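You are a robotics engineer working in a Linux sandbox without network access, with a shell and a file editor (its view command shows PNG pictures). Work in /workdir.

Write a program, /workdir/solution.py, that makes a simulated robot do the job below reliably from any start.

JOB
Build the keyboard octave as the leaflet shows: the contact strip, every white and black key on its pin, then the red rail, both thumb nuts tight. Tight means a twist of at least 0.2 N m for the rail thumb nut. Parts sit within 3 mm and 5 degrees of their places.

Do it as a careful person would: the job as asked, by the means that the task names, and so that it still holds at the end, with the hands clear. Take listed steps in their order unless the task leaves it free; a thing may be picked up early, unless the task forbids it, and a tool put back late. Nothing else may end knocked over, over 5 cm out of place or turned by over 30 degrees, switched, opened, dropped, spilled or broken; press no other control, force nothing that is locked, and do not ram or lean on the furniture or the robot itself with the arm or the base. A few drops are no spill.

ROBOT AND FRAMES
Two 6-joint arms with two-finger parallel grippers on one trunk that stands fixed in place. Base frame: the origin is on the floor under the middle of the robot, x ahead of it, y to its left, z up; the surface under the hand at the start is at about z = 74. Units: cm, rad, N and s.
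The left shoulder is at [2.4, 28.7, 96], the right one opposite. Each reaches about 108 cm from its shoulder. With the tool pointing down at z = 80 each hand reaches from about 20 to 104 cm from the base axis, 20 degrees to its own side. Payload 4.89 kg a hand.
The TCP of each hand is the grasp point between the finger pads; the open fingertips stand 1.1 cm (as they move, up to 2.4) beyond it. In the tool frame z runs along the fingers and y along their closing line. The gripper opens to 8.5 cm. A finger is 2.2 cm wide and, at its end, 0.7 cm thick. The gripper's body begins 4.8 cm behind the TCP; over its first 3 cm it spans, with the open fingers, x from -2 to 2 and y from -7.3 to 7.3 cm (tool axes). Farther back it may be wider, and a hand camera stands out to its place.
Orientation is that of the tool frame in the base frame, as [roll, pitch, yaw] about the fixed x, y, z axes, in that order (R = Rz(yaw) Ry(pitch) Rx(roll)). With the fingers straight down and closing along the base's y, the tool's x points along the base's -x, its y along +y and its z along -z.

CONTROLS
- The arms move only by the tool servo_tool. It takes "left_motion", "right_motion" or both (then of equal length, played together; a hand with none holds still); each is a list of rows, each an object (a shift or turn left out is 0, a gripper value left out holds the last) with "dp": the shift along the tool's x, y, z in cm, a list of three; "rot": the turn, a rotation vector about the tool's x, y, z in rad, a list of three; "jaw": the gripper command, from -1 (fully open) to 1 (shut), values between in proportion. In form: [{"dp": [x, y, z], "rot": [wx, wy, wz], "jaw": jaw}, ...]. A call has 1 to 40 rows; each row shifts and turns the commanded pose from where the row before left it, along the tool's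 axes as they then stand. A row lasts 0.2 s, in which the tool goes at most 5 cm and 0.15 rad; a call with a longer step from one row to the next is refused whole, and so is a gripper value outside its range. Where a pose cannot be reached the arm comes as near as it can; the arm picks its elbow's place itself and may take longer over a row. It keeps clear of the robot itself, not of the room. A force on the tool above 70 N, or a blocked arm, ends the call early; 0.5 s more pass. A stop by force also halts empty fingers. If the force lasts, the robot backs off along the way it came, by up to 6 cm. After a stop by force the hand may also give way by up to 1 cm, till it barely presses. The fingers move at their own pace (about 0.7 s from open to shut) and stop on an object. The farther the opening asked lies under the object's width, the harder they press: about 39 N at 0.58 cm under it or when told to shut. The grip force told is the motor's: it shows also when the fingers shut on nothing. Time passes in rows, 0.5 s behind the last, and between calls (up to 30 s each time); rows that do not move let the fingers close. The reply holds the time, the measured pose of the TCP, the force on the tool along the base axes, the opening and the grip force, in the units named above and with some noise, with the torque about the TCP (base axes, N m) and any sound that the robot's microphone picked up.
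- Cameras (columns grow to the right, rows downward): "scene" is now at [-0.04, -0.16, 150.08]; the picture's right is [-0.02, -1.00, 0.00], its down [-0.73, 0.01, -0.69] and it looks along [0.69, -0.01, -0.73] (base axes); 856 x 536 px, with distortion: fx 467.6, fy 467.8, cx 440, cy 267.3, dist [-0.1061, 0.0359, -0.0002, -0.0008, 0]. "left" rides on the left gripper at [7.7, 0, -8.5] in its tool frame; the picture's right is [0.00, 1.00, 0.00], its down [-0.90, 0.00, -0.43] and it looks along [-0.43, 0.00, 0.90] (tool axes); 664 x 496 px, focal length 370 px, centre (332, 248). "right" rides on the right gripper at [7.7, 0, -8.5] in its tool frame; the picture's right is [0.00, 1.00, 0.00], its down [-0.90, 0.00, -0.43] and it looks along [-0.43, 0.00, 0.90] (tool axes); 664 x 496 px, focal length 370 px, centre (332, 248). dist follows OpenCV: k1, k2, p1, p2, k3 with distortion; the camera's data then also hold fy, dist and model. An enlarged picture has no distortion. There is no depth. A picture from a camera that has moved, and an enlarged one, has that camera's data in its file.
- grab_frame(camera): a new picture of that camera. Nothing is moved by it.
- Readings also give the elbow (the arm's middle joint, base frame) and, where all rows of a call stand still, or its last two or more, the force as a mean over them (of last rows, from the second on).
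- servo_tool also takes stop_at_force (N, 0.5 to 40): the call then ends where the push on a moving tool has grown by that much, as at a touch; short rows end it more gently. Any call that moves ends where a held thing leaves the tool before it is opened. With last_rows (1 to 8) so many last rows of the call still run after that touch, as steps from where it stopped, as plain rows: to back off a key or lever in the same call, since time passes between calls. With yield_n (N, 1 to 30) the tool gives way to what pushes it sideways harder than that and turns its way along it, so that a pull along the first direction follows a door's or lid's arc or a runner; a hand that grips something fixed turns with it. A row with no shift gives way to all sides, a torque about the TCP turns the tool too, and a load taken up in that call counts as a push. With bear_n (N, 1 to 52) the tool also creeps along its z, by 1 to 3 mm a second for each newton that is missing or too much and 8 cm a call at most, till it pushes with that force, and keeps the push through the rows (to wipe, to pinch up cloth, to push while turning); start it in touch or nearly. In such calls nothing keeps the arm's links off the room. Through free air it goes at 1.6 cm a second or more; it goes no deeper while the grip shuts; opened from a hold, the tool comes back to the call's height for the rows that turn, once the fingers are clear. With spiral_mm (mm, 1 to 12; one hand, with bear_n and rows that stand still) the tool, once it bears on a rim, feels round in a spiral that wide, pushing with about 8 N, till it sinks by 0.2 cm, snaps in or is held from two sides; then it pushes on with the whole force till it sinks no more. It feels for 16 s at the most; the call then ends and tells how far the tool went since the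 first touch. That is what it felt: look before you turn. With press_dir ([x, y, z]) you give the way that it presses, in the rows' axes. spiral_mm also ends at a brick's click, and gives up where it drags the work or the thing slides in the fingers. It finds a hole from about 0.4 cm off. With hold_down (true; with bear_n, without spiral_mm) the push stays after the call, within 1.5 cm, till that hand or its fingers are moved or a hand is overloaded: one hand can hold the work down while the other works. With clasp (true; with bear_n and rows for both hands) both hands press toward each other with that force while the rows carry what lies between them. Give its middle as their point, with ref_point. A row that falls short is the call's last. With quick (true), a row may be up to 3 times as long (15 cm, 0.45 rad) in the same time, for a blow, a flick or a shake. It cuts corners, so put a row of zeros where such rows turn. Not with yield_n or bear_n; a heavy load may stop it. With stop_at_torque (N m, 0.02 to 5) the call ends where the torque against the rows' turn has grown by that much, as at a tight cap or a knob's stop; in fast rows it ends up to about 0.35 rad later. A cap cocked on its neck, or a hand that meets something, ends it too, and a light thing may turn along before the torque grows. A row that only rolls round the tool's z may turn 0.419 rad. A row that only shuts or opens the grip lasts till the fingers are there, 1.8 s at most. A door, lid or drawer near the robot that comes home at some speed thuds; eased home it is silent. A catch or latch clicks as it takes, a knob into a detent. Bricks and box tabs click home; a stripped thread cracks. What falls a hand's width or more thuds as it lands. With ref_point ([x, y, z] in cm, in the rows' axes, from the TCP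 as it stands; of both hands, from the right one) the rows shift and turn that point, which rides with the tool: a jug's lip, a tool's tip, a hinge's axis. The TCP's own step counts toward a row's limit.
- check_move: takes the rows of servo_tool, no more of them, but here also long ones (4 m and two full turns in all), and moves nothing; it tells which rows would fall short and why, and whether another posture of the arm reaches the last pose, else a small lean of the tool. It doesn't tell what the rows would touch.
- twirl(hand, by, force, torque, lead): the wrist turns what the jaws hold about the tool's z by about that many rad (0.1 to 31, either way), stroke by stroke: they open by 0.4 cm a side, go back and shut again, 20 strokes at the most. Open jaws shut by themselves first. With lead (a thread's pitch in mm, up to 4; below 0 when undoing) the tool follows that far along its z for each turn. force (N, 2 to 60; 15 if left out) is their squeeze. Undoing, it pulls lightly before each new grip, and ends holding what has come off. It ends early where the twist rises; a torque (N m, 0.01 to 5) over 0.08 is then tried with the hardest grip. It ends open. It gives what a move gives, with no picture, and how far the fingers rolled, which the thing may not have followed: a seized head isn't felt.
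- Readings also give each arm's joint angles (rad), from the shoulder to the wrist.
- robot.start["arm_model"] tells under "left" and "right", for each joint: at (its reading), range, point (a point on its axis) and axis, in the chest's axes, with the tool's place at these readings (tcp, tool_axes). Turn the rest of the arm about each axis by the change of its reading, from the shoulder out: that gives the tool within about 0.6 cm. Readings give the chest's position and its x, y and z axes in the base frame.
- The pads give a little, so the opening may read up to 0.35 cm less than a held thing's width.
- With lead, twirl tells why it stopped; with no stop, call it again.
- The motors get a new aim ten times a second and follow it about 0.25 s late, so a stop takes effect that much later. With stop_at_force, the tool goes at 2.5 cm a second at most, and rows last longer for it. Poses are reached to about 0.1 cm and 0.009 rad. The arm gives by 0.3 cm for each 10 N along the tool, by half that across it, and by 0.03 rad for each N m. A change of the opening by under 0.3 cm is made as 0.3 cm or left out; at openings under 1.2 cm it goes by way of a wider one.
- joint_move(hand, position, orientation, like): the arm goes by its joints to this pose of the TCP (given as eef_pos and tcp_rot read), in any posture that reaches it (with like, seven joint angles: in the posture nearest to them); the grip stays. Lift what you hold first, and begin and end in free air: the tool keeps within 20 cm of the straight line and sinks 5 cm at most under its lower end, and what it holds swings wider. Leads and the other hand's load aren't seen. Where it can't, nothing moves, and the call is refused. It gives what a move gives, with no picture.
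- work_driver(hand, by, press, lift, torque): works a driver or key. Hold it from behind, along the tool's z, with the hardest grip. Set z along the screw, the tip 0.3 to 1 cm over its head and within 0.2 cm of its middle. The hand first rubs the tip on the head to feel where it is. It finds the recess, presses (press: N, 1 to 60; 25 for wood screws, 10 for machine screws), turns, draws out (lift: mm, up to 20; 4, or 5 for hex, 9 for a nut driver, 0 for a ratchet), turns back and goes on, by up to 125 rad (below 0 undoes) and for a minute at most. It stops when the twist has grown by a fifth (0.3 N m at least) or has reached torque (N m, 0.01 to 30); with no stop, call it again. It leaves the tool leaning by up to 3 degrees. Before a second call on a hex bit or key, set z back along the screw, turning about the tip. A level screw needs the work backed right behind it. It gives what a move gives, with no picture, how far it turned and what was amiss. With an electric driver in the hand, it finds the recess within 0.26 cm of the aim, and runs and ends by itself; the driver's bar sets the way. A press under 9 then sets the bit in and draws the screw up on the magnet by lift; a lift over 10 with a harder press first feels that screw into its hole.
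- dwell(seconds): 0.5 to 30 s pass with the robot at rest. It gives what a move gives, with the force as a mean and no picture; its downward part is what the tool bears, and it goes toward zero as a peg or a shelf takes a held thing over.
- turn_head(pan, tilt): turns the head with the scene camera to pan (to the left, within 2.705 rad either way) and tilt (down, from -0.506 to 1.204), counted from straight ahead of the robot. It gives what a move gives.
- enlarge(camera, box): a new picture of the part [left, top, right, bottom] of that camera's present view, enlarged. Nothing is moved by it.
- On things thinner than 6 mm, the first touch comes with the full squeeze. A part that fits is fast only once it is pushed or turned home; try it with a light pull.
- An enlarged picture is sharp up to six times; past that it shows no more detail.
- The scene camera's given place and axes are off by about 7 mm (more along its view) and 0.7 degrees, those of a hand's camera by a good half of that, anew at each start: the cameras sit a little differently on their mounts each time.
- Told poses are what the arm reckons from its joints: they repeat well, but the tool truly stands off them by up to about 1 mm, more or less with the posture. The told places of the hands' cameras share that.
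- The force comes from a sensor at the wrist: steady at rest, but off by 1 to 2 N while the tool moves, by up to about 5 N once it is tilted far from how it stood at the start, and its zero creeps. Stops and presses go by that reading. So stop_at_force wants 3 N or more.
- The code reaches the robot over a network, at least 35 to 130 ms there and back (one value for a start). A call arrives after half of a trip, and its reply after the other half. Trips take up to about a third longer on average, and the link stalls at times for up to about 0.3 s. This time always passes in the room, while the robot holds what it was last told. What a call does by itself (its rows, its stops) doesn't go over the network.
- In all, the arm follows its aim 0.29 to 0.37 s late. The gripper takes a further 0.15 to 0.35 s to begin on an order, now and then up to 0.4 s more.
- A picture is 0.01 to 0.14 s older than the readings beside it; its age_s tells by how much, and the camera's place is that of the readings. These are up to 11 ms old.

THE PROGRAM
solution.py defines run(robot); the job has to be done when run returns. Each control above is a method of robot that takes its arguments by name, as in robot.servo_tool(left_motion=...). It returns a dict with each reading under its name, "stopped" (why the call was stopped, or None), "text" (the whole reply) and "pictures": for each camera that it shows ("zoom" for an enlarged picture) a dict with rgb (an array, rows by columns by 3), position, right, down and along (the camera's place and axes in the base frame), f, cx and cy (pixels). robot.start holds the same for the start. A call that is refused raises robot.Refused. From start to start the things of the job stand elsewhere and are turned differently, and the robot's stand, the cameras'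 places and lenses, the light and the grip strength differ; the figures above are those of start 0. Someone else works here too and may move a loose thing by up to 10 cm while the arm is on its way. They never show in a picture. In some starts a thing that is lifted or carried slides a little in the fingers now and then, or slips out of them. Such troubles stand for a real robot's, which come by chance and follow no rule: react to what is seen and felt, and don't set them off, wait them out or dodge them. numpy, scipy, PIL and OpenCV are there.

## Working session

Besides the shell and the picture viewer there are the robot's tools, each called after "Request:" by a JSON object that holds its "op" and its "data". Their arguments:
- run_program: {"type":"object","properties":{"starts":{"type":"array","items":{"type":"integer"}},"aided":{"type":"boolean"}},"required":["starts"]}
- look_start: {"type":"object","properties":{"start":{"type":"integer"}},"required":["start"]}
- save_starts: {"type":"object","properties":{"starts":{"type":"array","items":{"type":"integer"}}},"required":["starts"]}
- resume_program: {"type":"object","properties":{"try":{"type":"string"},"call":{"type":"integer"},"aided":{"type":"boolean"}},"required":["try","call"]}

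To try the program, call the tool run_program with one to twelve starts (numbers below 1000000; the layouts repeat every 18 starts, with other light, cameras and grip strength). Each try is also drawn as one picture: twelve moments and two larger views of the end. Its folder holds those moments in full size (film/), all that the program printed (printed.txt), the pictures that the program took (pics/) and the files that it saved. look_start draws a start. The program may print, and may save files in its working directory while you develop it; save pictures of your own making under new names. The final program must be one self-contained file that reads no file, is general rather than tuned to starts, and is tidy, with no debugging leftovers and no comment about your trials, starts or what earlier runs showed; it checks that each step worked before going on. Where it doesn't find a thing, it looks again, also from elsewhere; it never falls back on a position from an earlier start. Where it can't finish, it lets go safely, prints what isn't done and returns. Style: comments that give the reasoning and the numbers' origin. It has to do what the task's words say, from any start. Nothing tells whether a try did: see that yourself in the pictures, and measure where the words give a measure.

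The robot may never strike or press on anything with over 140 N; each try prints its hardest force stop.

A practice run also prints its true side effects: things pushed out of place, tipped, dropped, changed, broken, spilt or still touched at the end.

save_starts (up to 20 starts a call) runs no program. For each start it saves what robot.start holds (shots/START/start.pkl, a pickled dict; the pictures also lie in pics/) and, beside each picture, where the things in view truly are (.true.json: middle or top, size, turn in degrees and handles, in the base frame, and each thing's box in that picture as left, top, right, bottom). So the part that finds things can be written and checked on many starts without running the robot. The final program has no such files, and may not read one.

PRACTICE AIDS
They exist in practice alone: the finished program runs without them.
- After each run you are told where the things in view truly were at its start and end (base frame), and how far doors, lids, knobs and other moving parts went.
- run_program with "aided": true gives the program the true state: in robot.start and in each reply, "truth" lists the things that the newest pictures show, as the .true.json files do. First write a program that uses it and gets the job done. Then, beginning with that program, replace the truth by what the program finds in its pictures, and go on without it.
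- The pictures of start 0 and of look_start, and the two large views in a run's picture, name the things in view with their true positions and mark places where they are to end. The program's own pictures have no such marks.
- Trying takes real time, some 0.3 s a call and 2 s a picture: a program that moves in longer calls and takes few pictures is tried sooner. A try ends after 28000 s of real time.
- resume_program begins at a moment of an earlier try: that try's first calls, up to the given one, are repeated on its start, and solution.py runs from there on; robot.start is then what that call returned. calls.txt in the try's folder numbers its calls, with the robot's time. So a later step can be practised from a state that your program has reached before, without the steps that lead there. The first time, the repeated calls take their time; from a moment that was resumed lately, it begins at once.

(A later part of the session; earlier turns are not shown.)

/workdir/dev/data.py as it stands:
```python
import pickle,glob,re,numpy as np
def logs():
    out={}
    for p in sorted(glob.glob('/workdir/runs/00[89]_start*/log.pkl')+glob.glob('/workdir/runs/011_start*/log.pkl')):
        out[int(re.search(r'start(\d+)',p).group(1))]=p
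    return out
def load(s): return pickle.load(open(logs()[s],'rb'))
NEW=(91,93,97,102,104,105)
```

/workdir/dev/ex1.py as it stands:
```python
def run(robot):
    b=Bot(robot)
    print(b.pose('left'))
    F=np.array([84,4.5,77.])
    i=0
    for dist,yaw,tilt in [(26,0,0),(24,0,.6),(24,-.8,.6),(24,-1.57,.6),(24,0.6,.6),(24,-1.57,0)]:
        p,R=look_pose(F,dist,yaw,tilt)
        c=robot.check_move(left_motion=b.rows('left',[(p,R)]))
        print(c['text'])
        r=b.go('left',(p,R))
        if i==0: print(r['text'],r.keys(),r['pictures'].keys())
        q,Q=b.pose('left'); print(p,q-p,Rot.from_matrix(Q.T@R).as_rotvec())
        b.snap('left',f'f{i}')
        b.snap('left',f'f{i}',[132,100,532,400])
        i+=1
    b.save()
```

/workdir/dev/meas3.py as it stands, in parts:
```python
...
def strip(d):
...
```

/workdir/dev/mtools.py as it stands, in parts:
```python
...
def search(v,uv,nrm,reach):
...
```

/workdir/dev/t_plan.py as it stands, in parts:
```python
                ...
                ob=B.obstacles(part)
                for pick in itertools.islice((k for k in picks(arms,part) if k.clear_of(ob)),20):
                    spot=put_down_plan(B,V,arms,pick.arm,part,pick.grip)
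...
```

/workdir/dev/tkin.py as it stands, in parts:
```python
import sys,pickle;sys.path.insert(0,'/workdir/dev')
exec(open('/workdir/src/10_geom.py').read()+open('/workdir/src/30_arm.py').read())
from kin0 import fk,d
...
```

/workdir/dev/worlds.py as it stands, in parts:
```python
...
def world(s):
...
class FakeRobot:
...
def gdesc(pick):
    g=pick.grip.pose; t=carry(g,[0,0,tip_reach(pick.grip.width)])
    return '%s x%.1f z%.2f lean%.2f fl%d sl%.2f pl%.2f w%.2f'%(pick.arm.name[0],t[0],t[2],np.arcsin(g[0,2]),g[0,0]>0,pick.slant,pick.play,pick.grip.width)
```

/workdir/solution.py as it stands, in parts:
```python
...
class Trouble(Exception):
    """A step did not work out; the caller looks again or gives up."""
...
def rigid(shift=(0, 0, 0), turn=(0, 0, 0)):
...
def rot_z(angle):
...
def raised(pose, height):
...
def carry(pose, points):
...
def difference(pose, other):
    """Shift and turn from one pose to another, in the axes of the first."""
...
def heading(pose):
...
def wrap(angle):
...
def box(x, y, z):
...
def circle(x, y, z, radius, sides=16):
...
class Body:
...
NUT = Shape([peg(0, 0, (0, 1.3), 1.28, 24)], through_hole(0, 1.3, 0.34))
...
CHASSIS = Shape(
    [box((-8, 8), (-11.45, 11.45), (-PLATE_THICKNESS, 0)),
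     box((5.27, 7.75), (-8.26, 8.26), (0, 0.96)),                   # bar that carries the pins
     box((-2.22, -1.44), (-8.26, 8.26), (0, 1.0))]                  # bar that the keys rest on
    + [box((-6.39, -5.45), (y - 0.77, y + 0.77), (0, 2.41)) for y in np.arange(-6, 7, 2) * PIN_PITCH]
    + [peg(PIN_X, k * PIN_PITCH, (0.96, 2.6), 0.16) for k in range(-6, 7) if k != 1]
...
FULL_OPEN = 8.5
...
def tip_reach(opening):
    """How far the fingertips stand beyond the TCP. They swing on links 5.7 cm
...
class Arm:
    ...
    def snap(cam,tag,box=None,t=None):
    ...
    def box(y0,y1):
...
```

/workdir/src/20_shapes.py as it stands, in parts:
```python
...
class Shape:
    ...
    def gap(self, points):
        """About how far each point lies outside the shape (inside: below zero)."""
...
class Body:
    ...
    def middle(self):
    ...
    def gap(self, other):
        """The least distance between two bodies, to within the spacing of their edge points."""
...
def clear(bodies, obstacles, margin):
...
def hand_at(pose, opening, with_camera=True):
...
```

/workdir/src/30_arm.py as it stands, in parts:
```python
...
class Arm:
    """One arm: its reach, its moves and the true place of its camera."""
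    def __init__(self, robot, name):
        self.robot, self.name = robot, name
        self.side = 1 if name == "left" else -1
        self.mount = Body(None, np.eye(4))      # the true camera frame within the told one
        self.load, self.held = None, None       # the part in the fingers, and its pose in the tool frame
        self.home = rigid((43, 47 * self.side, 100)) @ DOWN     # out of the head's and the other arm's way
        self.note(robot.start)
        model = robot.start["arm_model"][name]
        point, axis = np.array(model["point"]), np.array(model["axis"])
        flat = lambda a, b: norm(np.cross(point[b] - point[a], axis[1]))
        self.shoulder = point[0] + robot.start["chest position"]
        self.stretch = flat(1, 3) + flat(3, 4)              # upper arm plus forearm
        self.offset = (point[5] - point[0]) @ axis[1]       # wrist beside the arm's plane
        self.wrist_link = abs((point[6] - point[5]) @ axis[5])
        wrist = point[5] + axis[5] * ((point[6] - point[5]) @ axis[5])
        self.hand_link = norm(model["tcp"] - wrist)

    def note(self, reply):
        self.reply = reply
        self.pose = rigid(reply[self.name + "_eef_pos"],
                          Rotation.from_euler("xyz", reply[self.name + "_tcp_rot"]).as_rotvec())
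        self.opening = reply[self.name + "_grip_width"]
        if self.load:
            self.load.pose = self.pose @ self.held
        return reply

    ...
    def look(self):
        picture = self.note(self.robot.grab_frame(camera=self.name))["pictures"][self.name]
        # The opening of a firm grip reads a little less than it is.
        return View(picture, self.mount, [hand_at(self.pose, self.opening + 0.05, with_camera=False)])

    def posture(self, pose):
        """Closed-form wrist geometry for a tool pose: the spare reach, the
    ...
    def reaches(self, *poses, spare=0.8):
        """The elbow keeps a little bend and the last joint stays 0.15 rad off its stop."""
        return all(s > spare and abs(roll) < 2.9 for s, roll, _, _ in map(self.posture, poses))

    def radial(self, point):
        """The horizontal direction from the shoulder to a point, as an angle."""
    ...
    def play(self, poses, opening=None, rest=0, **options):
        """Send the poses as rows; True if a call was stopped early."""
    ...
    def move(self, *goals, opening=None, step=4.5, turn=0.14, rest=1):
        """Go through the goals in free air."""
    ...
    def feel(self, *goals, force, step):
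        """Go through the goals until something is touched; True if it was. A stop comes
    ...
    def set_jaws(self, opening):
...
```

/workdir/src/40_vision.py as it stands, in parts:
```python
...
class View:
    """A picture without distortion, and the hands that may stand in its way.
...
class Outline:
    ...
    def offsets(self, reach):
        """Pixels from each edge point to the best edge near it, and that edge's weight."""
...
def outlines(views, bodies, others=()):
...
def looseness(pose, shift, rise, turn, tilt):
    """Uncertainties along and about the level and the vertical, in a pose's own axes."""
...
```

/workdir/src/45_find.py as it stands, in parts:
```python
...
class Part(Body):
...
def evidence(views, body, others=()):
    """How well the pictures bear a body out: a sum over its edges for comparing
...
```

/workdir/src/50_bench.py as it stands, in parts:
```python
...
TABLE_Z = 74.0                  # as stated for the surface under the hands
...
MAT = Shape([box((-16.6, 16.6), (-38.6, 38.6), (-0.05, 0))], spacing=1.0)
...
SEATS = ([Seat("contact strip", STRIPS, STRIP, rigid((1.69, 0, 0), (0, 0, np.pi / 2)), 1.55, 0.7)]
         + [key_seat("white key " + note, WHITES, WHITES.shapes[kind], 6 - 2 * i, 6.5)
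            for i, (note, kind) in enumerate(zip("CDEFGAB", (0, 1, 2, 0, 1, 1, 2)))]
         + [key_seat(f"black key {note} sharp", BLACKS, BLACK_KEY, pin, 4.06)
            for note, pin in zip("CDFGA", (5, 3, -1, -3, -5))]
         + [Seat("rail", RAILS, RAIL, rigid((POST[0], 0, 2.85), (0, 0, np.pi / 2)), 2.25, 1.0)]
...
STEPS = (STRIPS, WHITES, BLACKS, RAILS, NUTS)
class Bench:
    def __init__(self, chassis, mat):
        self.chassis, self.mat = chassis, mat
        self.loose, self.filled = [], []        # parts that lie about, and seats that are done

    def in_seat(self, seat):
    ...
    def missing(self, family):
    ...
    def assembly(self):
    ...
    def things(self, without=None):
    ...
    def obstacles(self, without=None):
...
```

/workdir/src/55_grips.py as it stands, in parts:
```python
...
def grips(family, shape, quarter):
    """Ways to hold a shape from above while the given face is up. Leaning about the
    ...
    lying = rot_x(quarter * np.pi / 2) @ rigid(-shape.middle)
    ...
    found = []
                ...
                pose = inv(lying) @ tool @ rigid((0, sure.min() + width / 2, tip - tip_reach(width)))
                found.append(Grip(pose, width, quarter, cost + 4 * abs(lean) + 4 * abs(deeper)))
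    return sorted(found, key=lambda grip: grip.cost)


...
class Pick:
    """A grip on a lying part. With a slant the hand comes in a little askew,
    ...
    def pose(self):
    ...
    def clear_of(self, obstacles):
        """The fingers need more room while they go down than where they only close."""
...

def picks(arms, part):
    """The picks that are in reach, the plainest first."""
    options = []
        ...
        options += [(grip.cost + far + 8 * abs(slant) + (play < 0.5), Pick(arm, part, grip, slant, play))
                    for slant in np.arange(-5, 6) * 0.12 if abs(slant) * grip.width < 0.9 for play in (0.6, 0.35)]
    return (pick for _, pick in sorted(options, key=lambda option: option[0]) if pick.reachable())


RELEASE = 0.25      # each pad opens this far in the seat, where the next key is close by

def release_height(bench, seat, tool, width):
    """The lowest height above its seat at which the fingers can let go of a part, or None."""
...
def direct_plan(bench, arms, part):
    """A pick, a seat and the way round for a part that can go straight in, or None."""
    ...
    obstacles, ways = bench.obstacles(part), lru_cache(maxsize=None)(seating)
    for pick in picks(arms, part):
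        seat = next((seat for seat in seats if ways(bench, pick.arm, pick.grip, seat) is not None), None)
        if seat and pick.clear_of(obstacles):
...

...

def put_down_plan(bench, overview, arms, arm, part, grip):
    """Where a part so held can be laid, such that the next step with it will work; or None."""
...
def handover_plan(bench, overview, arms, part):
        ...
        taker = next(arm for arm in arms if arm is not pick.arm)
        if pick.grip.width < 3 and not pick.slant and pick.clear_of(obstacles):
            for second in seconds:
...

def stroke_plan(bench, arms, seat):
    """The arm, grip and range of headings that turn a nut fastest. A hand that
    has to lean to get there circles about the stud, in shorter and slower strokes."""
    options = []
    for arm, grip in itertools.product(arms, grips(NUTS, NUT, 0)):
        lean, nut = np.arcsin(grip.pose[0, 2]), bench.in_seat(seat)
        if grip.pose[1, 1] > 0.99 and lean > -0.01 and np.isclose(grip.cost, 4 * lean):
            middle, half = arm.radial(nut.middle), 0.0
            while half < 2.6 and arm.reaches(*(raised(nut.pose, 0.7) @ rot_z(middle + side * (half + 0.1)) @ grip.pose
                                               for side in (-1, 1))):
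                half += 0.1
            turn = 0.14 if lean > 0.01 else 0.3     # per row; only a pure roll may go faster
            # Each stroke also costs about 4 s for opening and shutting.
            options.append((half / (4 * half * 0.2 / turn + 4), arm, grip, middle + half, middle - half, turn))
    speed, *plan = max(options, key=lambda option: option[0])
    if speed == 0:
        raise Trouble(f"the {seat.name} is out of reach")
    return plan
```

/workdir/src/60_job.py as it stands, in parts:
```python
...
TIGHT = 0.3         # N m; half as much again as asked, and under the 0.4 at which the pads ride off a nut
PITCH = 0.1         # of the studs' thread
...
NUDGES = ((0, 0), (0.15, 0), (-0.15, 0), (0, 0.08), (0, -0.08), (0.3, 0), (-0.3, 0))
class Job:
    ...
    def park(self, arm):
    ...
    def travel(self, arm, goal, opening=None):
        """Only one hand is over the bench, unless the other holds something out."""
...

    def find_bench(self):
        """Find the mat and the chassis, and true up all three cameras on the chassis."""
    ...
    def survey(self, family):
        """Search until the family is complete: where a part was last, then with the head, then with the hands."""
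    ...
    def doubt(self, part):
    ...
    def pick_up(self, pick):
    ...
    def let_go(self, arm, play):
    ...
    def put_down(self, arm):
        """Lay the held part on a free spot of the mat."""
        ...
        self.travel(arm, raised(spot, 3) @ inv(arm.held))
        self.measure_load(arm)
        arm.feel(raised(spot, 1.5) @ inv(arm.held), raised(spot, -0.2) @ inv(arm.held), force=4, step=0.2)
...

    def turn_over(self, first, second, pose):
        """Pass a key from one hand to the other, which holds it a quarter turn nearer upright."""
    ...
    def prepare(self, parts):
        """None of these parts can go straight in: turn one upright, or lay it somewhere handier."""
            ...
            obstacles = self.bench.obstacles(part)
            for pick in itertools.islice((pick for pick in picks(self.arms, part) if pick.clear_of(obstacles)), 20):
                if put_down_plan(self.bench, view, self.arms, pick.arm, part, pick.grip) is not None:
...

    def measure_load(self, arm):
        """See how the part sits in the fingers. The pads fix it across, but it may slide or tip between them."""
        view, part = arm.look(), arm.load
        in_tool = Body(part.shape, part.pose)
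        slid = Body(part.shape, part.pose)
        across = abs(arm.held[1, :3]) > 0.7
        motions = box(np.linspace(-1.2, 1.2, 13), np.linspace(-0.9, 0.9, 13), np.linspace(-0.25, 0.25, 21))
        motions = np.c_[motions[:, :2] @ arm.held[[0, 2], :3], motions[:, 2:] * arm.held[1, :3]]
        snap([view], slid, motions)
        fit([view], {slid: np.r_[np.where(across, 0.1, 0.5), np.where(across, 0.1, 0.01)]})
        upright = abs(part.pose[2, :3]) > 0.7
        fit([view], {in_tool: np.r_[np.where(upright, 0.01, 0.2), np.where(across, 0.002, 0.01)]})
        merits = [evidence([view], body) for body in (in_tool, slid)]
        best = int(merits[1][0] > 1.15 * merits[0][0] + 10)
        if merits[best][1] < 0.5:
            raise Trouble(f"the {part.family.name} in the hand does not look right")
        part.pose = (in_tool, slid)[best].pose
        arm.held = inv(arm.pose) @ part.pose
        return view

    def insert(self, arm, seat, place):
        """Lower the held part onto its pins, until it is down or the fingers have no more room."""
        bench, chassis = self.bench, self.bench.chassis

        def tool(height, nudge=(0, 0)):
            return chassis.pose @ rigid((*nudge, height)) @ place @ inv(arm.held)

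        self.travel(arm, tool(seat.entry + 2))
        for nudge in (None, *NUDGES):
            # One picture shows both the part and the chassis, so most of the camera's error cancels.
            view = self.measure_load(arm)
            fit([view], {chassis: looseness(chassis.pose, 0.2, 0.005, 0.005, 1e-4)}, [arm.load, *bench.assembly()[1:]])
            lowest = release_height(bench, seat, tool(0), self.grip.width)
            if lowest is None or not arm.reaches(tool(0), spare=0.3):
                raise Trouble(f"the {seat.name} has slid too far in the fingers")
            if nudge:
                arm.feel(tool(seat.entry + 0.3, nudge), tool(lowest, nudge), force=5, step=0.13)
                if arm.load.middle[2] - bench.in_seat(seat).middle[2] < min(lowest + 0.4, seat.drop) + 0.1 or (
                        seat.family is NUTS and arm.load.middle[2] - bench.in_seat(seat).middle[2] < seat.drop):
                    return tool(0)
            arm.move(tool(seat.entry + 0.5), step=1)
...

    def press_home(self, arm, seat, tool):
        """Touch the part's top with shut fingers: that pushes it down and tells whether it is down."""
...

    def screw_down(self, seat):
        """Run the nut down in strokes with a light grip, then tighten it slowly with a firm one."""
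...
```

```bash
cd /workdir && cat > dev/t_g.py <<'E'
exec(open('/workdir/dev/lib.py').read()); exec(open('/workdir/dev/worlds.py').read())
for s,xy in ((15,(98.2,-5.4)),):
    B=world(s); arms=[Arm(FakeRobot(s),n) for n in ('left','right')]
    p=min(B.loose,key=lambda p:norm(p.middle[:2]-xy)); print(s,p.middle,p.quarter,B.mat.pose[:3,3])
    ob=B.obstacles(p); n=0
    for g in grips(p.family,p.shape,p.quarter):
        if g.width<5: continue
        k=Pick(arms[1],p,g,0,.6)
        if k.pose[0,2]<.3: continue
        n+=1
        h=hand_at(k.pose,g.width); gs=[h.gap(o) for o in ob]; i=np.argmin(gs)
        if n<30: print(gdesc(k),k.pose[:3,2].round(2),k.pose[:3,0].round(2),np.round(arms[1].posture(k.pose)[:2],2),round(gs[i],2),i,ob[i].middle)
E
OMP_NUM_THREADS=1 python dev/t_g.py
```

```text
15 [98.2  -5.4  74.55] -1 [79.    9.   75.05]
r x-1.2 z3.44 lean0.00 fl0 sl0.00 pl0.60 w7.35 [ 0.43  0.01 -0.9 ] [-0.9  -0.02 -0.43] [0.59 0.24] 0.04 3 [81.   9.  77.8]
r x-1.2 z3.44 lean-0.00 fl0 sl0.00 pl0.60 w7.35 [ 0.43  0.01 -0.9 ] [0.9  0.02 0.43] [ 0.59 -2.91] 0.29 0 [79.     9.    64.525]
r x-1.2 z3.50 lean0.00 fl0 sl0.00 pl0.60 w7.31 [ 0.43  0.01 -0.9 ] [-0.9  -0.02 -0.43] [0.55 0.24] 0.03 3 [81.   9.  77.8]
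r x-1.2 z3.50 lean-0.00 fl0 sl0.00 pl0.60 w7.31 [ 0.43  0.01 -0.9 ] [0.9  0.02 0.43] [ 0.55 -2.91] 0.28 0 [79.     9.    64.525]
r x-1.1 z3.54 lean0.00 fl0 sl0.00 pl0.60 w7.28 [ 0.43  0.01 -0.9 ] [-0.9  -0.02 -0.43] [0.53 0.24] 0.06 3 [81.   9.  77.8]
r x-1.1 z3.54 lean-0.00 fl0 sl0.00 pl0.60 w7.28 [ 0.43  0.01 -0.9 ] [0.9  0.02 0.43] [ 0.53 -2.91] 0.31 0 [79.     9.    64.525]
r x-1.1 z3.60 lean0.00 fl0 sl0.00 pl0.60 w7.28 [ 0.43  0.01 -0.9 ] [-0.9  -0.02 -0.43] [0.47 0.23] 0.03 3 [81.   9.  77.8]
r x-1.1 z3.60 lean-0.00 fl0 sl0.00 pl0.60 w7.28 [ 0.43  0.01 -0.9 ] [0.9  0.02 0.43] [ 0.47 -2.91] 0.29 0 [79.     9.    64.525]
r x-1.1 z3.64 lean0.00 fl0 sl0.00 pl0.60 w7.24 [ 0.43  0.01 -0.9 ] [-0.9  -0.02 -0.43] [0.44 0.23] 0.06 3 [81.   9.  77.8]
r x-1.1 z3.64 lean-0.00 fl0 sl0.00 pl0.60 w7.24 [ 0.43  0.01 -0.9 ] [0.9  0.02 0.43] [ 0.44 -2.91] 0.29 0 [79.     9.    64.525]
r x-1.1 z3.70 lean0.00 fl0 sl0.00 pl0.60 w7.24 [ 0.43  0.01 -0.9 ] [-0.9  -0.02 -0.43] [0.39 0.23] 0.03 3 [81.   9.  77.8]
r x-1.1 z3.70 lean-0.00 fl0 sl0.00 pl0.60 w7.24 [ 0.43  0.01 -0.9 ] [0.9  0.02 0.43] [ 0.39 -2.91] 0.27 0 [79.     9.    64.525]
r x-1.1 z3.74 lean0.00 fl0 sl0.00 pl0.60 w7.20 [ 0.43  0.01 -0.9 ] [-0.9  -0.02 -0.43] [0.36 0.23] 0.07 3 [81.   9.  77.8]
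r x-1.1 z3.74 lean-0.00 fl0 sl0.00 pl0.60 w7.20 [ 0.43  0.01 -0.9 ] [0.9  0.02 0.43] [ 0.36 -2.91] 0.3 0 [79.     9.    64.525]
r x-1.1 z3.80 lean0.00 fl0 sl0.00 pl0.60 w7.20 [ 0.43  0.01 -0.9 ] [-0.9  -0.02 -0.43] [0.31 0.23] 0.07 3 [81.   9.  77.8]
r x-1.1 z3.80 lean-0.00 fl0 sl0.00 pl0.60 w7.20 [ 0.43  0.01 -0.9 ] [0.9  0.02 0.43] [ 0.31 -2.91] 0.28 0 [79.     9.    64.525]
r x-1.1 z3.84 lean0.00 fl0 sl0.00 pl0.60 w7.17 [ 0.43  0.01 -0.9 ] [-0.9  -0.02 -0.43] [0.28 0.23] 0.11 3 [81.   9.  77.8]
r x-1.1 z3.84 lean-0.00 fl0 sl0.00 pl0.60 w7.17 [ 0.43  0.01 -0.9 ] [0.9  0.02 0.43] [ 0.28 -2.91] 0.31 0 [79.     9.    64.525]
r x-1.1 z3.90 lean0.00 fl0 sl0.00 pl0.60 w7.13 [ 0.43  0.01 -0.9 ] [-0.9  -0.02 -0.43] [0.24 0.23] 0.14 3 [81.   9.  77.8]
r x-1.1 z3.90 lean-0.00 fl0 sl0.00 pl0.60 w7.13 [ 0.43  0.01 -0.9 ] [0.9  0.02 0.43] [ 0.24 -2.91] 0.27 0 [79.     9.    64.525]
r x-1.1 z3.96 lean0.00 fl0 sl0.00 pl0.60 w7.13 [ 0.43  0.01 -0.9 ] [-0.9  -0.02 -0.43] [0.18 0.23] 0.14 3 [81.   9.  77.8]
r x-1.1 z3.96 lean-0.00 fl0 sl0.00 pl0.60 w7.13 [ 0.43  0.01 -0.9 ] [0.9  0.02 0.43] [ 0.18 -2.91] 0.25 0 [79.     9.    64.525]
r x-1.1 z4.00 lean0.00 fl0 sl0.00 pl0.60 w7.11 [ 0.43  0.01 -0.9 ] [-0.9  -0.02 -0.43] [0.15 0.23] 0.19 3 [81.   9.  77.8]
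r x-1.1 z4.00 lean-0.00 fl0 sl0.00 pl0.60 w7.11 [ 0.43  0.01 -0.9 ] [0.9  0.02 0.43] [ 0.15 -2.91] 0.27 0 [79.     9.    64.525]
r x-1.2 z3.36 lean0.00 fl0 sl0.00 pl0.60 w7.35 [ 0.43  0.01 -0.9 ] [-0.9  -0.02 -0.43] [0.67 0.24] 0.11 3 [81.   9.  77.8]
r x-1.2 z3.36 lean-0.00 fl0 sl0.00 pl0.60 w7.35 [ 0.43  0.01 -0.9 ] [0.9  0.02 0.43] [ 0.67 -2.91] 0.44 0 [79.     9.    64.525]
r x-1.2 z3.42 lean0.00 fl0 sl0.00 pl0.60 w7.31 [ 0.43  0.01 -0.9 ] [-0.9  -0.02 -0.43] [0.62 0.24] 0.13 3 [81.   9.  77.8]
r x-1.2 z3.42 lean-0.00 fl0 sl0.00 pl0.60 w7.31 [ 0.43  0.01 -0.9 ] [0.9  0.02 0.43] [ 0.62 -2.91] 0.43 0 [79.     9.    64.525]
r x-1.1 z3.46 lean0.00 fl0 sl0.00 pl0.60 w7.28 [ 0.43  0.01 -0.9 ] [-0.9  -0.02 -0.43] [0.6  0.24] 0.15 3 [81.   9.  77.8]
```

```bash
cd /workdir && python - <<'E'
p='src/30_arm.py'; s=open(p).read()
s=s.replace("stays 0.15 rad off its stop","stays 0.07 rad off its stop").replace("abs(roll) < 2.9 ","abs(roll) < 2.98 ")
open(p,'w').write(s)
p='src/55_grips.py'; s=open(p).read()
s=s.replace("cost + 4 * abs(lean) + 4 * abs(deeper)","cost + 3 * abs(lean) + 6 * lean ** 2 + 4 * abs(deeper)")
s=s.replace('''def picks(arms, part):
    """The picks that are in reach, the plainest first."""''','''def picks(arms, part, most_slant):
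    """The picks that are in reach, the plainest first."""''')
s=s.replace("for slant in np.arange(-5, 6) * 0.12 if abs(slant) * grip.width < 0.9 for play in (0.6, 0.35)]",
 "for slant in np.arange(-5, 6) * 0.12 if abs(slant) <= min(most_slant, 0.9 / grip.width)\n                    for play in (0.6, 0.35)]")
s=s.replace("""    for pick in picks(arms, part):
        seat = next""","""    for pick in picks(arms, part, 0.12):
        seat = next""")
s=s.replace("""    for pick in picks(arms, part):
        taker""","""    for pick in picks(arms, part, 0):
        taker""").replace("pick.grip.width < 3 and not pick.slant and","pick.grip.width < 3 and")
a=s.index("def stroke_plan")
s=s[:a]+'''def stroke_plan(bench, arms, seat):
    """The arm, grip and range of headings that turn a nut fastest. A hand that
    has to lean to get there circles about the stud, in shorter and slower strokes."""
    nut, options = bench.in_seat(seat), []
    obstacles = [thing for thing in bench.things() if norm(thing.middle - nut.middle) > 0.1]
    for arm, grip in itertools.product(arms, grips(NUTS, NUT, 0)):
        lean, middle, half = grip.pose[0, 2], arm.radial(nut.middle), 0.0
        if grip.pose[1, 1] > 0.99 and lean > -0.01:
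            while half < 2.6:
                tools = [nut.pose @ rot_z(middle + side * (half + 0.1)) @ grip.pose for side in (-1, 1)]
                if not (arm.reaches(*tools) and clear([hand_at(tool, NUT_OPENING) for tool in tools], obstacles, 0.1)):
                    break
                half += 0.1
            turn = 0.14 if lean > 0.01 else 0.3     # per row; only a pure roll may go faster
            seconds = 4 * half * 0.2 / turn + 4     # there and back, and the jaws' time
            options.append((half / seconds / (1 + 0.2 * grip.cost), arm, grip, middle + half, middle - half, turn))
    speed, *plan = max(options, key=lambda option: option[0])
    if speed == 0:
        raise Trouble(f"the {seat.name} is out of reach")
    return plan


'''
s=s.replace("RELEASE = 0.25 ","NUT_OPENING = 3.6   # lets the pads pass round a nut's corners\nRELEASE = 0.25 ")
open(p,'w').write(s)

p='src/60_job.py'; s=open(p).read()
s=s.replace("(pick for pick in picks(self.arms, part) if pick.clear_of(obstacles)), 20):","(pick for pick in picks(self.arms, part, 0.6) if pick.clear_of(obstacles)), 20):")
a=s.index("    def measure_load")
s=s[:a]+'''    def measure_load(self, arm):
        """See how the part sits in the fingers. The pads fix it across, but it may slide or tip between them."""
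        view, part, others = arm.look(), arm.load, self.bench.assembly()
        kept, slid = Body(part.shape, part.pose), Body(part.shape, part.pose)
        across, upright = abs(arm.held[1, :3]) > 0.7, abs(part.pose[2, :3]) > 0.7
        motions = box(np.linspace(-1.2, 1.2, 13), np.linspace(-0.9, 0.9, 13), np.linspace(-0.25, 0.25, 21))
        snap([view], slid, np.c_[motions[:, :2] @ arm.held[[0, 2], :3], motions[:, 2:] * arm.held[1, :3]], others)
        fit([view], {slid: np.r_[np.where(across, 0.1, 0.5), np.where(across, 0.1, 0.01)]}, others)
        fit([view], {kept: np.r_[np.where(upright, 0.01, 0.2), np.where(across, 0.002, 0.01)]}, others)
        # One picture tells height less well than the grip did, so it has to show a slide plainly.
        best = slid if evidence([view], slid, others)[0] > 1.15 * evidence([view], kept, others)[0] + 10 else kept
        if evidence([view], best, others)[1] < 0.5:
            raise Trouble(f"the {part.family.name} in the hand does not look right")
        part.pose = best.pose
        arm.held = inv(arm.pose) @ part.pose
        return view

    def insert(self, arm, seat, place):
        """Lower the held part onto its pins, until it is down or the fingers have no more room."""
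        bench, chassis = self.bench, self.bench.chassis

        def tool(height, nudge=(0, 0)):
            return chassis.pose @ rigid((*nudge, height)) @ place @ inv(arm.held)

        def align():
            """One picture shows both the part and the chassis, so most of the camera's error cancels."""
            view = self.measure_load(arm)
            fit([view], {chassis: looseness(chassis.pose, 0.2, 0.005, 0.005, 1e-4)}, [arm.load, *bench.assembly()[1:]])
            lowest = release_height(bench, seat, tool(0), self.grip.width)
            if lowest is None or not arm.reaches(tool(0), spare=0.3):
                raise Trouble(f"the {seat.name} has slid too far in the fingers")
            return lowest

        self.travel(arm, tool(seat.entry + 2))
        align()
        for nudge in NUDGES:
            arm.move(tool(seat.entry + 0.5, nudge), step=1)
            lowest = align()
            arm.feel(tool(seat.entry + 0.3, nudge), tool(lowest, nudge), force=5, step=0.13)
            # A part that lands on a pin may tip in the fingers instead of stopping the arm.
            self.measure_load(arm)
            underside = seat.shape.corners * (1, 1, 0)
            if carry(inv(chassis.pose @ place) @ arm.load.pose, underside)[:, 2].max() < seat.drop + 0.25:
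                return tool(0)
            arm.move(raised(arm.pose, 1), step=1, rest=0)
        raise Trouble(f"the {seat.name} does not go onto its pins")

    def press_home(self, arm, seat, tool):
        """Touch the part's top with shut fingers: that pushes it down and tells whether it is down."""
        arm.move(raised(tool, seat.family.depth + 2), step=1.5, rest=0)
        arm.set_jaws(0)
        touched = arm.feel(raised(tool, seat.family.depth - 0.6), force=5, step=0.2)
        height = hand_at(arm.pose, 0).gap(self.bench.in_seat(seat))
        arm.move(raised(arm.pose, 3), step=1.5, rest=0)
        return touched and -0.3 < height < (0.6 if seat.family is STRIPS else 0.2)

    def twist(self, arm, axis):
        """The torque on the hand about a vertical axis, in N m."""
        reply = arm.note(self.robot.dwell(seconds=0.5))
        lever = (arm.pose[:3, 3] - axis) / 100
        return reply[arm.name + "_ft_torque"][2] + np.cross(lever, reply[arm.name + "_force"])[2]

    def screw_down(self, seat):
        """Run the nut down in strokes with a light grip, then tighten it slowly with a firm one."""
        arm, grip, start, end, turn = stroke_plan(self.bench, self.arms, seat)
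        nut, middle = self.bench.in_seat(seat), (start + end) / 2

        def tool(angle):
            """The hand at a heading about the stud; it sinks with the thread as it turns."""
            return raised(nut.pose, PITCH * (angle - end) / (2 * np.pi)) @ rot_z(angle) @ grip.pose

        def swing(goal, **options):
            now = middle + wrap(heading(inv(nut.pose) @ arm.pose @ inv(grip.pose)) - middle)
            return arm.play([tool(a) for a in np.linspace(now, goal, int(abs(goal - now) / turn) + 2)[1:]], **options)

        def tighten():
            """The twist is what the wrist bears, less what it reads with the fingers open."""
            idle = self.twist(arm, nut.middle)
            arm.set_jaws(0)
            for angle in np.arange(start, max(start - 1.2, end), -0.08)[1:]:
                swing(angle)
                loaded = self.twist(arm, nut.middle)
                if loaded - idle > TIGHT:
                    break
            arm.set_jaws(NUT_OPENING)
            return loaded - self.twist(arm, nut.middle)

        self.travel(arm, raised(tool(start), 3.5), NUT_OPENING)
        arm.feel(tool(start), force=5, step=0.4)
        # The nut has 6.3 turns to go; fingers that roll round it lose a few more.
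        for _ in range(int(11 * 2 * np.pi / (start - end))):
            arm.set_jaws(grip.width - 0.2)
            resisted = swing(end, stop_at_torque=0.12)
            arm.set_jaws(NUT_OPENING)
            swing(start)
            if resisted:
                twist = tighten()
                if twist > TIGHT - 0.05 and self.press_home(arm, seat, arm.pose):
                    print(f"The {seat.name} is tight at {twist:.2f} N m.")
                    return self.bench.tight.append(seat)
                self.travel(arm, raised(tool(start), 3.5), NUT_OPENING)
                arm.feel(tool(start), force=5, step=0.4)
        raise Trouble(f"the {seat.name} does not get tight")

    def fit_one(self, family):
        """Bring one part of the family into its seat, or one step nearer to it."""
        bench = self.bench
        if bench.missing(family) > 0:
            self.survey(family)
        parts = sorted((part for part in bench.loose if part.family is family),
                       key=lambda part: norm(part.middle - bench.chassis.middle))
        if not parts:
            raise Trouble(f"no {family.name} is to be seen")
        plan = next(filter(None, (direct_plan(bench, self.arms, part) for part in parts)), None)
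        if plan is None:
            return self.prepare(parts)
        pick, seat, place = plan
        arm = pick.arm
        self.pick_up(pick)
        tool = self.insert(arm, seat, place)
        self.let_go(arm, RELEASE)
        if family is NUTS:
            arm.move(raised(arm.pose, 3), step=1.5, rest=0)
        elif not self.press_home(arm, seat, tool):
            self.doubt(pick.part)
            raise Trouble(f"the {seat.name} did not go down")
        bench.filled.append(seat)

    def recover(self):
        """Get both hands empty and clear of the work."""
        for arm in self.arms:
            arm.note(self.robot.dwell(seconds=0.5))
            if arm.load and arm.opening < self.grip.width - 0.5:
                self.doubt(arm.load)
                arm.load = None
            if not arm.load and 0.5 < arm.opening < FULL_OPEN - 1:
                arm.set_jaws(arm.opening + 0.6)
            if arm.pose[2, 3] < TABLE_Z + 13:
                arm.move(raised(arm.pose, 3), step=1, rest=0)
        for arm in self.arms:
            if arm.load:
                self.put_down(arm)

    def next_step(self):
        """What is to be done next in the leaflet's order, or None."""
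        if self.bench is None:
            return self.find_bench
        for seat in SEATS:
            if seat not in self.bench.filled:
                return lambda: self.fit_one(seat.family)
            if seat.family is NUTS and seat not in self.bench.tight:
                return lambda: self.screw_down(seat)
        return None

    def build(self):
        setbacks, shaken = 0, False
        for _ in range(4 * len(SEATS)):
            try:
                if shaken:
                    self.recover()
                shaken, step = False, self.next_step()
                if step is None:
                    return
                step()
            except Trouble as trouble:
                print("Trying again:", trouble)
                setbacks, shaken = setbacks + 1, True
                if setbacks > 6:
                    return


def run(robot):
    job = Job(robot)
    job.build()
    for arm in job.arms:
        job.park(arm)
    undone = [seat.name for seat in SEATS if not job.bench or seat not in job.bench.filled]
    print("Not done: " + ", ".join(undone) if undone else "The octave is built and both nuts are tight.")
'''
open(p,'w').write(s)
p='src/50_bench.py'; s=open(p).read()
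s=s.replace("self.loose, self.filled = [], []        # parts that lie about, and seats that are done","self.loose = []                     # parts that lie about\n        self.filled, self.tight = [], []    # seats that hold their part, and those whose nut is tight")
open(p,'w').write(s)
p='dev/t_plan.py'; s=open(p).read()
s=s.replace("picks(arms,part)","picks(arms,part,.6)")
open(p,'w').write(s)
E
cat > src/00_head.py <<'E'
"""Build the keyboard octave: contact strip, white keys, black keys, rail, thumb nuts.

The head camera finds the chassis, on which both hand cameras are then calibrated.
Every loose part is identified from two close views, looked at once more before
it is gripped, measured in the fingers, lowered onto its pins by touch and pressed
home. A key that lies on its side is passed from hand to hand; one that lies
awkwardly is first laid on the mat. The nuts are tightened by the wrist's torque.
"""

E
cat > dev/tail.py <<'E'


# ============================ DEV TAIL ============================
import pickle as _pk, time as _time, os as _os
np.set_printoptions(precision=2,suppress=True,linewidth=150)
_LOG=open('trace.txt','w'); _ST={'n':0,'clock':0,'truth':{}}
def _t(*a): print('[%d %.0f]'%(_ST['n'],_ST['clock']),*a,file=_LOG,flush=True)
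class _Proxy:
    def __init__(s,r): s._r=r; s.start=r.start; s.Refused=r.Refused; s.calls=[]
    def __getattr__(s,name):
        f=getattr(s._r,name)
        def g(**k):
            _ST['n']+=1
            try: r=f(**k)
            except Exception as e: _t('REFUSED',name,e); raise
            _ST['clock']=r.get('clock',_ST['clock'])
            s.calls.append((_ST['n'],name,k,{a:b for a,b in r.items() if a not in('pictures','truth')}))
            if r.get('truth'): _ST['truth']=r['truth']
            if r.get('stopped'):
                h='left' if 'left_motion' in k else 'right'
                _t('   stopped',r['stopped'],r[h+'_eef_pos'],r[h+'_force'])
            if 'heard' in r.get('text','') or 'sound' in r.get('text',''): _t('   SOUND',[l for l in r['text'].splitlines() if 'heard' in l or 'sound' in l])
            return r
        return g
_vi=View.__init__
def _vinit(s,p,m,h=()): _vi(s,p,m,h); s.rgb=p['rgb']; s.n=_ST['n']; _ST['view']=s
View.__init__=_vinit
def _draw(v,bodies,name,others=(),scale=1.5):
    im=cv2.resize((255*(v.rgb/255.)**.75).astype(np.uint8),None,fx=scale,fy=scale,interpolation=cv2.INTER_CUBIC)
    for l in outlines([v],bodies,others):
        off,w=l.offsets(2); ok=(w>0)&(abs(off)<1.2)
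        for uv,col in ((l.pixels[ok],(0,255,0)),(l.pixels[~ok],(255,0,0))):
            for u in uv:
                if abs(u).max()<5000: cv2.circle(im,tuple((((u+.5)*scale-.5)*16).astype(int)),13,col,-1,cv2.LINE_AA,4)
    cv2.imwrite('o%03d_%s.jpg'%(v.n,name),im[...,::-1])
def _gd(pick):
    g=pick.grip.pose; t=carry(g,[0,0,tip_reach(pick.grip.width)])
    return '%s x%.1f z%.2f lean%.2f fl%d sl%.2f pl%.2f w%.2f'%(pick.arm.name[0],t[0],t[2],np.arcsin(g[0,2]),g[0,0]>0,pick.slant,pick.play,pick.grip.width)
def _pd(p): return '%s%s %s h%.0f r%.0f p%.0f'%(p.family.name,p.family.shapes.index(p.shape),p.middle,np.degrees(heading(p.pose)),np.degrees(p.roll),np.degrees(np.arcsin(p.pose[2,0])))
def _wrap(name,before=None,after=None):
    f=getattr(Job,name)
    def g(s,*a,**k):
        c=before(s,*a,**k) if before else None; r=None
        try:
            r=f(s,*a,**k); return r
        except Trouble as e:
            _t('  !',name,e); raise
        finally:
            if after:
                try: after(s,c,r,*a,**k)
                except Exception as e: _t('trace failed',name,repr(e))
    setattr(Job,name,g)
def _near(p):
    T=_ST['truth'] or []
    if not len(T): return ''
    t=min(T,key=lambda t:norm(np.array(t['centre'])-p.middle)); return 'true %s %s yaw%s tilt%s'%(t['name'][:12],t['centre'],t['yaw'],t['tilt'])
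def _a_bench(s,c,r):
    _t('bench',s.bench.chassis.pose[:3,3],'%.3f'%heading(s.bench.chassis.pose),s.bench.mat.pose[:3,3],[difference(np.eye(4),a.mount.pose)*[1,1,1,57,57,57] for a in s.arms]); _draw(s.overview,[s.bench.chassis,s.bench.mat],'bench',scale=1)
_wrap('find_bench',None,_a_bench)
def _a_insp(s,c,r,fam,spot):
    new=[p for p in s.bench.loose if p not in c]
    _t('inspect',fam.name,spot[:2,3],'->',[(_pd(p),_near(p)) for p in new])
    for p in new: _draw(r[1],[p],'insp')
_wrap('inspect',lambda s,*a:list(s.bench.loose),_a_insp)
_wrap('survey',lambda s,f:_t('survey',f.name),lambda s,c,r,f:_t(' missing',[s.bench.missing(k) for k in STEPS],'mat',s.bench.mat.pose[:3,3]))
_wrap('sweep',lambda s:_t('SWEEP'))
def _b_take(s,pick): _t('take',_pd(pick.part),_gd(pick)); return pick.part.pose
def _a_take(s,c,r,pick):
    _t('  took: refit',difference(c,pick.part.pose)*[1,1,1,57,57,57],'open %.2f'%pick.arm.opening,'off',difference(pick.pose,pick.arm.pose)*[1,1,1,57,57,57],_near(pick.part)); _draw(_ST['view'],[pick.part],'take')
_wrap('take',_b_take,_a_take)
def _a_ml(s,c,r,arm):
    v=_ST['view']; _t('  load',difference(inv(s.grip.pose),arm.held)*[1,1,1,57,57,57],'ev',np.round(evidence([v],arm.load,s.bench.assembly()),2),'in chassis',carry(inv(s.bench.chassis.pose),arm.load.pose[:3,3]),'ch',s.bench.chassis.pose[:2,3],'open %.2f'%arm.opening); _draw(v,[arm.load,s.bench.chassis],'load',s.bench.assembly()[1:])
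_wrap('measure_load',None,_a_ml)
_wrap('insert',lambda s,arm,seat,place:_t('insert',seat.name,place[:3,3]))
_wrap('press_home',None,lambda s,c,r,arm,seat,tool:_t('  pressed',r,'height %.2f'%hand_at(raised(arm.pose,-3),0).gap(s.bench.in_seat(seat))))
_wrap('put_down',lambda s,arm:_t('put_down',arm.name))
_wrap('turn_over',lambda s,a,b,p:_t('turn_over',_gd(a),'|',_gd(b),p[:3,3]))
_wrap('recover',lambda s:_t('recover'))
_wrap('screw_down',lambda s,seat:_t('screw',seat.name))
_wrap('twist',None,lambda s,c,r,arm,axis:_t('  twist %.3f'%r,'open %.2f'%arm.opening,arm.reply[arm.name+'_force']))
_wrap('go')
_ns=Job.next_step
def _next(s):
    if s.bench is not None:
        enc=lambda b:(b.pose,)+((STEPS.index(b.family),b.family.shapes.index(b.shape)) if isinstance(b,Part) else ())
        _pk.dump(dict(head=s.head.pose,mounts=[a.mount.pose for a in s.arms],chassis=s.bench.chassis.pose,mat=s.bench.mat.pose,loose=[enc(p) for p in s.bench.loose],
            filled=[SEATS.index(x) for x in s.bench.filled],tight=[SEATS.index(x) for x in s.bench.tight],doubted=[(STEPS.index(f),p) for f,p in s.doubted],model=s.robot.start['arm_model']),open('state%03d.pkl'%_ST['n'],'wb'))
        _t('state saved; filled',len(s.bench.filled))
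    return _ns(s)
Job.next_step=_next
RESUME=None
_ji=Job.__init__
def _jinit(s,robot):
    if RESUME:
        d=_pk.loads(RESUME[1]); _ST['n']=RESUME[0]; robot.start=dict(robot.start); robot.start['arm_model']=d['model']
    _ji(s,robot)
    if RESUME:
        s.head.pose=d['head']
        for a,m in zip(s.arms,d['mounts']): a.mount.pose=m
        s.bench=B=Bench(Body(CHASSIS,d['chassis']),Body(MAT,d['mat']))
        B.loose=[Part(STEPS[f].shapes[k],p,STEPS[f]) for p,f,k in d['loose']]; B.filled=[SEATS[i] for i in d['filled']]; B.tight=[SEATS[i] for i in d['tight']]
        s.doubted=[(STEPS[f],p) for f,p in d['doubted']]
Job.__init__=_jinit
_run=run
def run(robot):
    P=_Proxy(robot)
    try: _run(P)
    finally:
        _t('END'); _pk.dump(P.calls,open('calls.pkl','wb'))
E
cat > dev/build.py <<'E'
import sys,glob,re
s=''
for f in sorted(glob.glob('/workdir/src/[0-9]*.py')):
    t=open(f).read().strip('\n')
    s+=t+('\n\n' if '00_' in f else '\n\n\n')
s=s.rstrip('\n')+'\n'
if len(sys.argv)>1:
    s+=open('/workdir/dev/tail.py').read()
    for a in sys.argv[2:]:
        if a.endswith('.pkl'): s+='RESUME=(%d,%r)\n'%(int(re.search(r'state(\d+)',a).group(1)),open(a,'rb').read())
        else: s+=open(a).read()
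open('/workdir/solution.py','w').write(s); compile(s,'solution.py','exec'); print(len(s.splitlines()),'lines')
E
python dev/build.py dev; python -m pyflakes solution.py 2>/dev/null | head; OMP_NUM_THREADS=1 timeout 500 python dev/t_plan.py "[8,5,15,9]"
```

```text
1606 lines
== layout 8 [86. -6.]
   contact strip [90. 20.] l x-0.0 z0.25 lean0.30 fl0 sl0.00 pl0.60 w2.00 drop0.2 0s
   black key A sharp [ 98. -15.] r x-0.9 z2.75 lean0.60 fl0 sl0.12 pl0.60 w0.94 drop0.0 1s
   black key C sharp [ 98. -49.] r x-0.3 z2.47 lean0.30 fl0 sl0.00 pl0.60 w0.94 drop0.3 0s
   rail [96. 20.] l x-0.4 z0.86 lean0.75 fl0 sl0.00 pl0.60 w2.20 drop0.0 1s
   left thumb nut [ 74. -40.] r x0.0 z0.50 lean0.30 fl0 sl0.00 pl0.60 w2.56 drop0.0 0s
   strokes left 0.3 2.2
   total 8s
== layout 5 [86.  9.]
   black key A sharp [ 94. -18.] r x-0.1 z2.31 lean0.15 fl0 sl0.12 pl0.60 w0.94 drop0.0 1s
   RESTAGE [98. -9.] -3.1 r x0.3 z2.46 lean-0.30 fl1 sl0.00 pl0.60 w0.94 [74. -7.] 0.0 3s
   RESTAGE [104. -21.] -1.4 r x-0.0 z2.15 lean0.00 fl0 sl-0.36 pl0.60 w0.94 [74. -7.] 0.0 2s
   RESTAGE [ 87. -32.] 3.0 r x0.0 z2.15 lean-0.00 fl1 sl0.00 pl0.60 w0.94 [74. -7.] 0.0 1s
   rail [96. 34.] l x-0.0 z0.46 lean0.30 fl0 sl0.00 pl0.60 w2.20 drop0.5 0s
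   right thumb nut [ 81. -26.] r x0.0 z0.50 lean0.30 fl0 sl0.00 pl0.60 w2.56 drop0.0 0s
   strokes right 0.3 1.8
   left thumb nut [ 74. -26.] l x0.0 z0.50 lean0.30 fl0 sl0.00 pl0.60 w2.56 drop0.0 0s
   total 16s
== layout 15 [81.  9.]
   RESTAGE [97. 38.] -1.4 l x0.9 z1.35 lean0.30 fl0 sl-0.48 pl0.60 w1.65 [73. -7.] 0.0 1s
   black key F sharp [ 97. -28.] r x-1.6 z2.15 lean0.00 fl0 sl0.12 pl0.60 w0.94 drop0.2 0s
   RESTAGE [98. -5.] -1.6 r x-1.2 z3.53 lean-0.00 fl0 sl0.00 pl0.60 w7.31 [69. -8.] 0.0 4s
   HANDOVER [69. -7.] r x-1.6 z1.45 lean0.00 fl0 sl0.00 pl0.60 w2.90 | l x4.0 z1.05 lean0.00 fl0 sl0.00 pl0.60 w1.10 [69. -7.] (array([69., -7.]), np.float64(0.0)) 32s
   total 46s
== layout 9 [81.  9.]
   RESTAGE [ 87. -33.] -3.1 r x1.0 z1.05 lean-0.00 fl1 sl0.00 pl0.60 w1.10 [ 71. -11.] 0.0 1s
   total 10s
```

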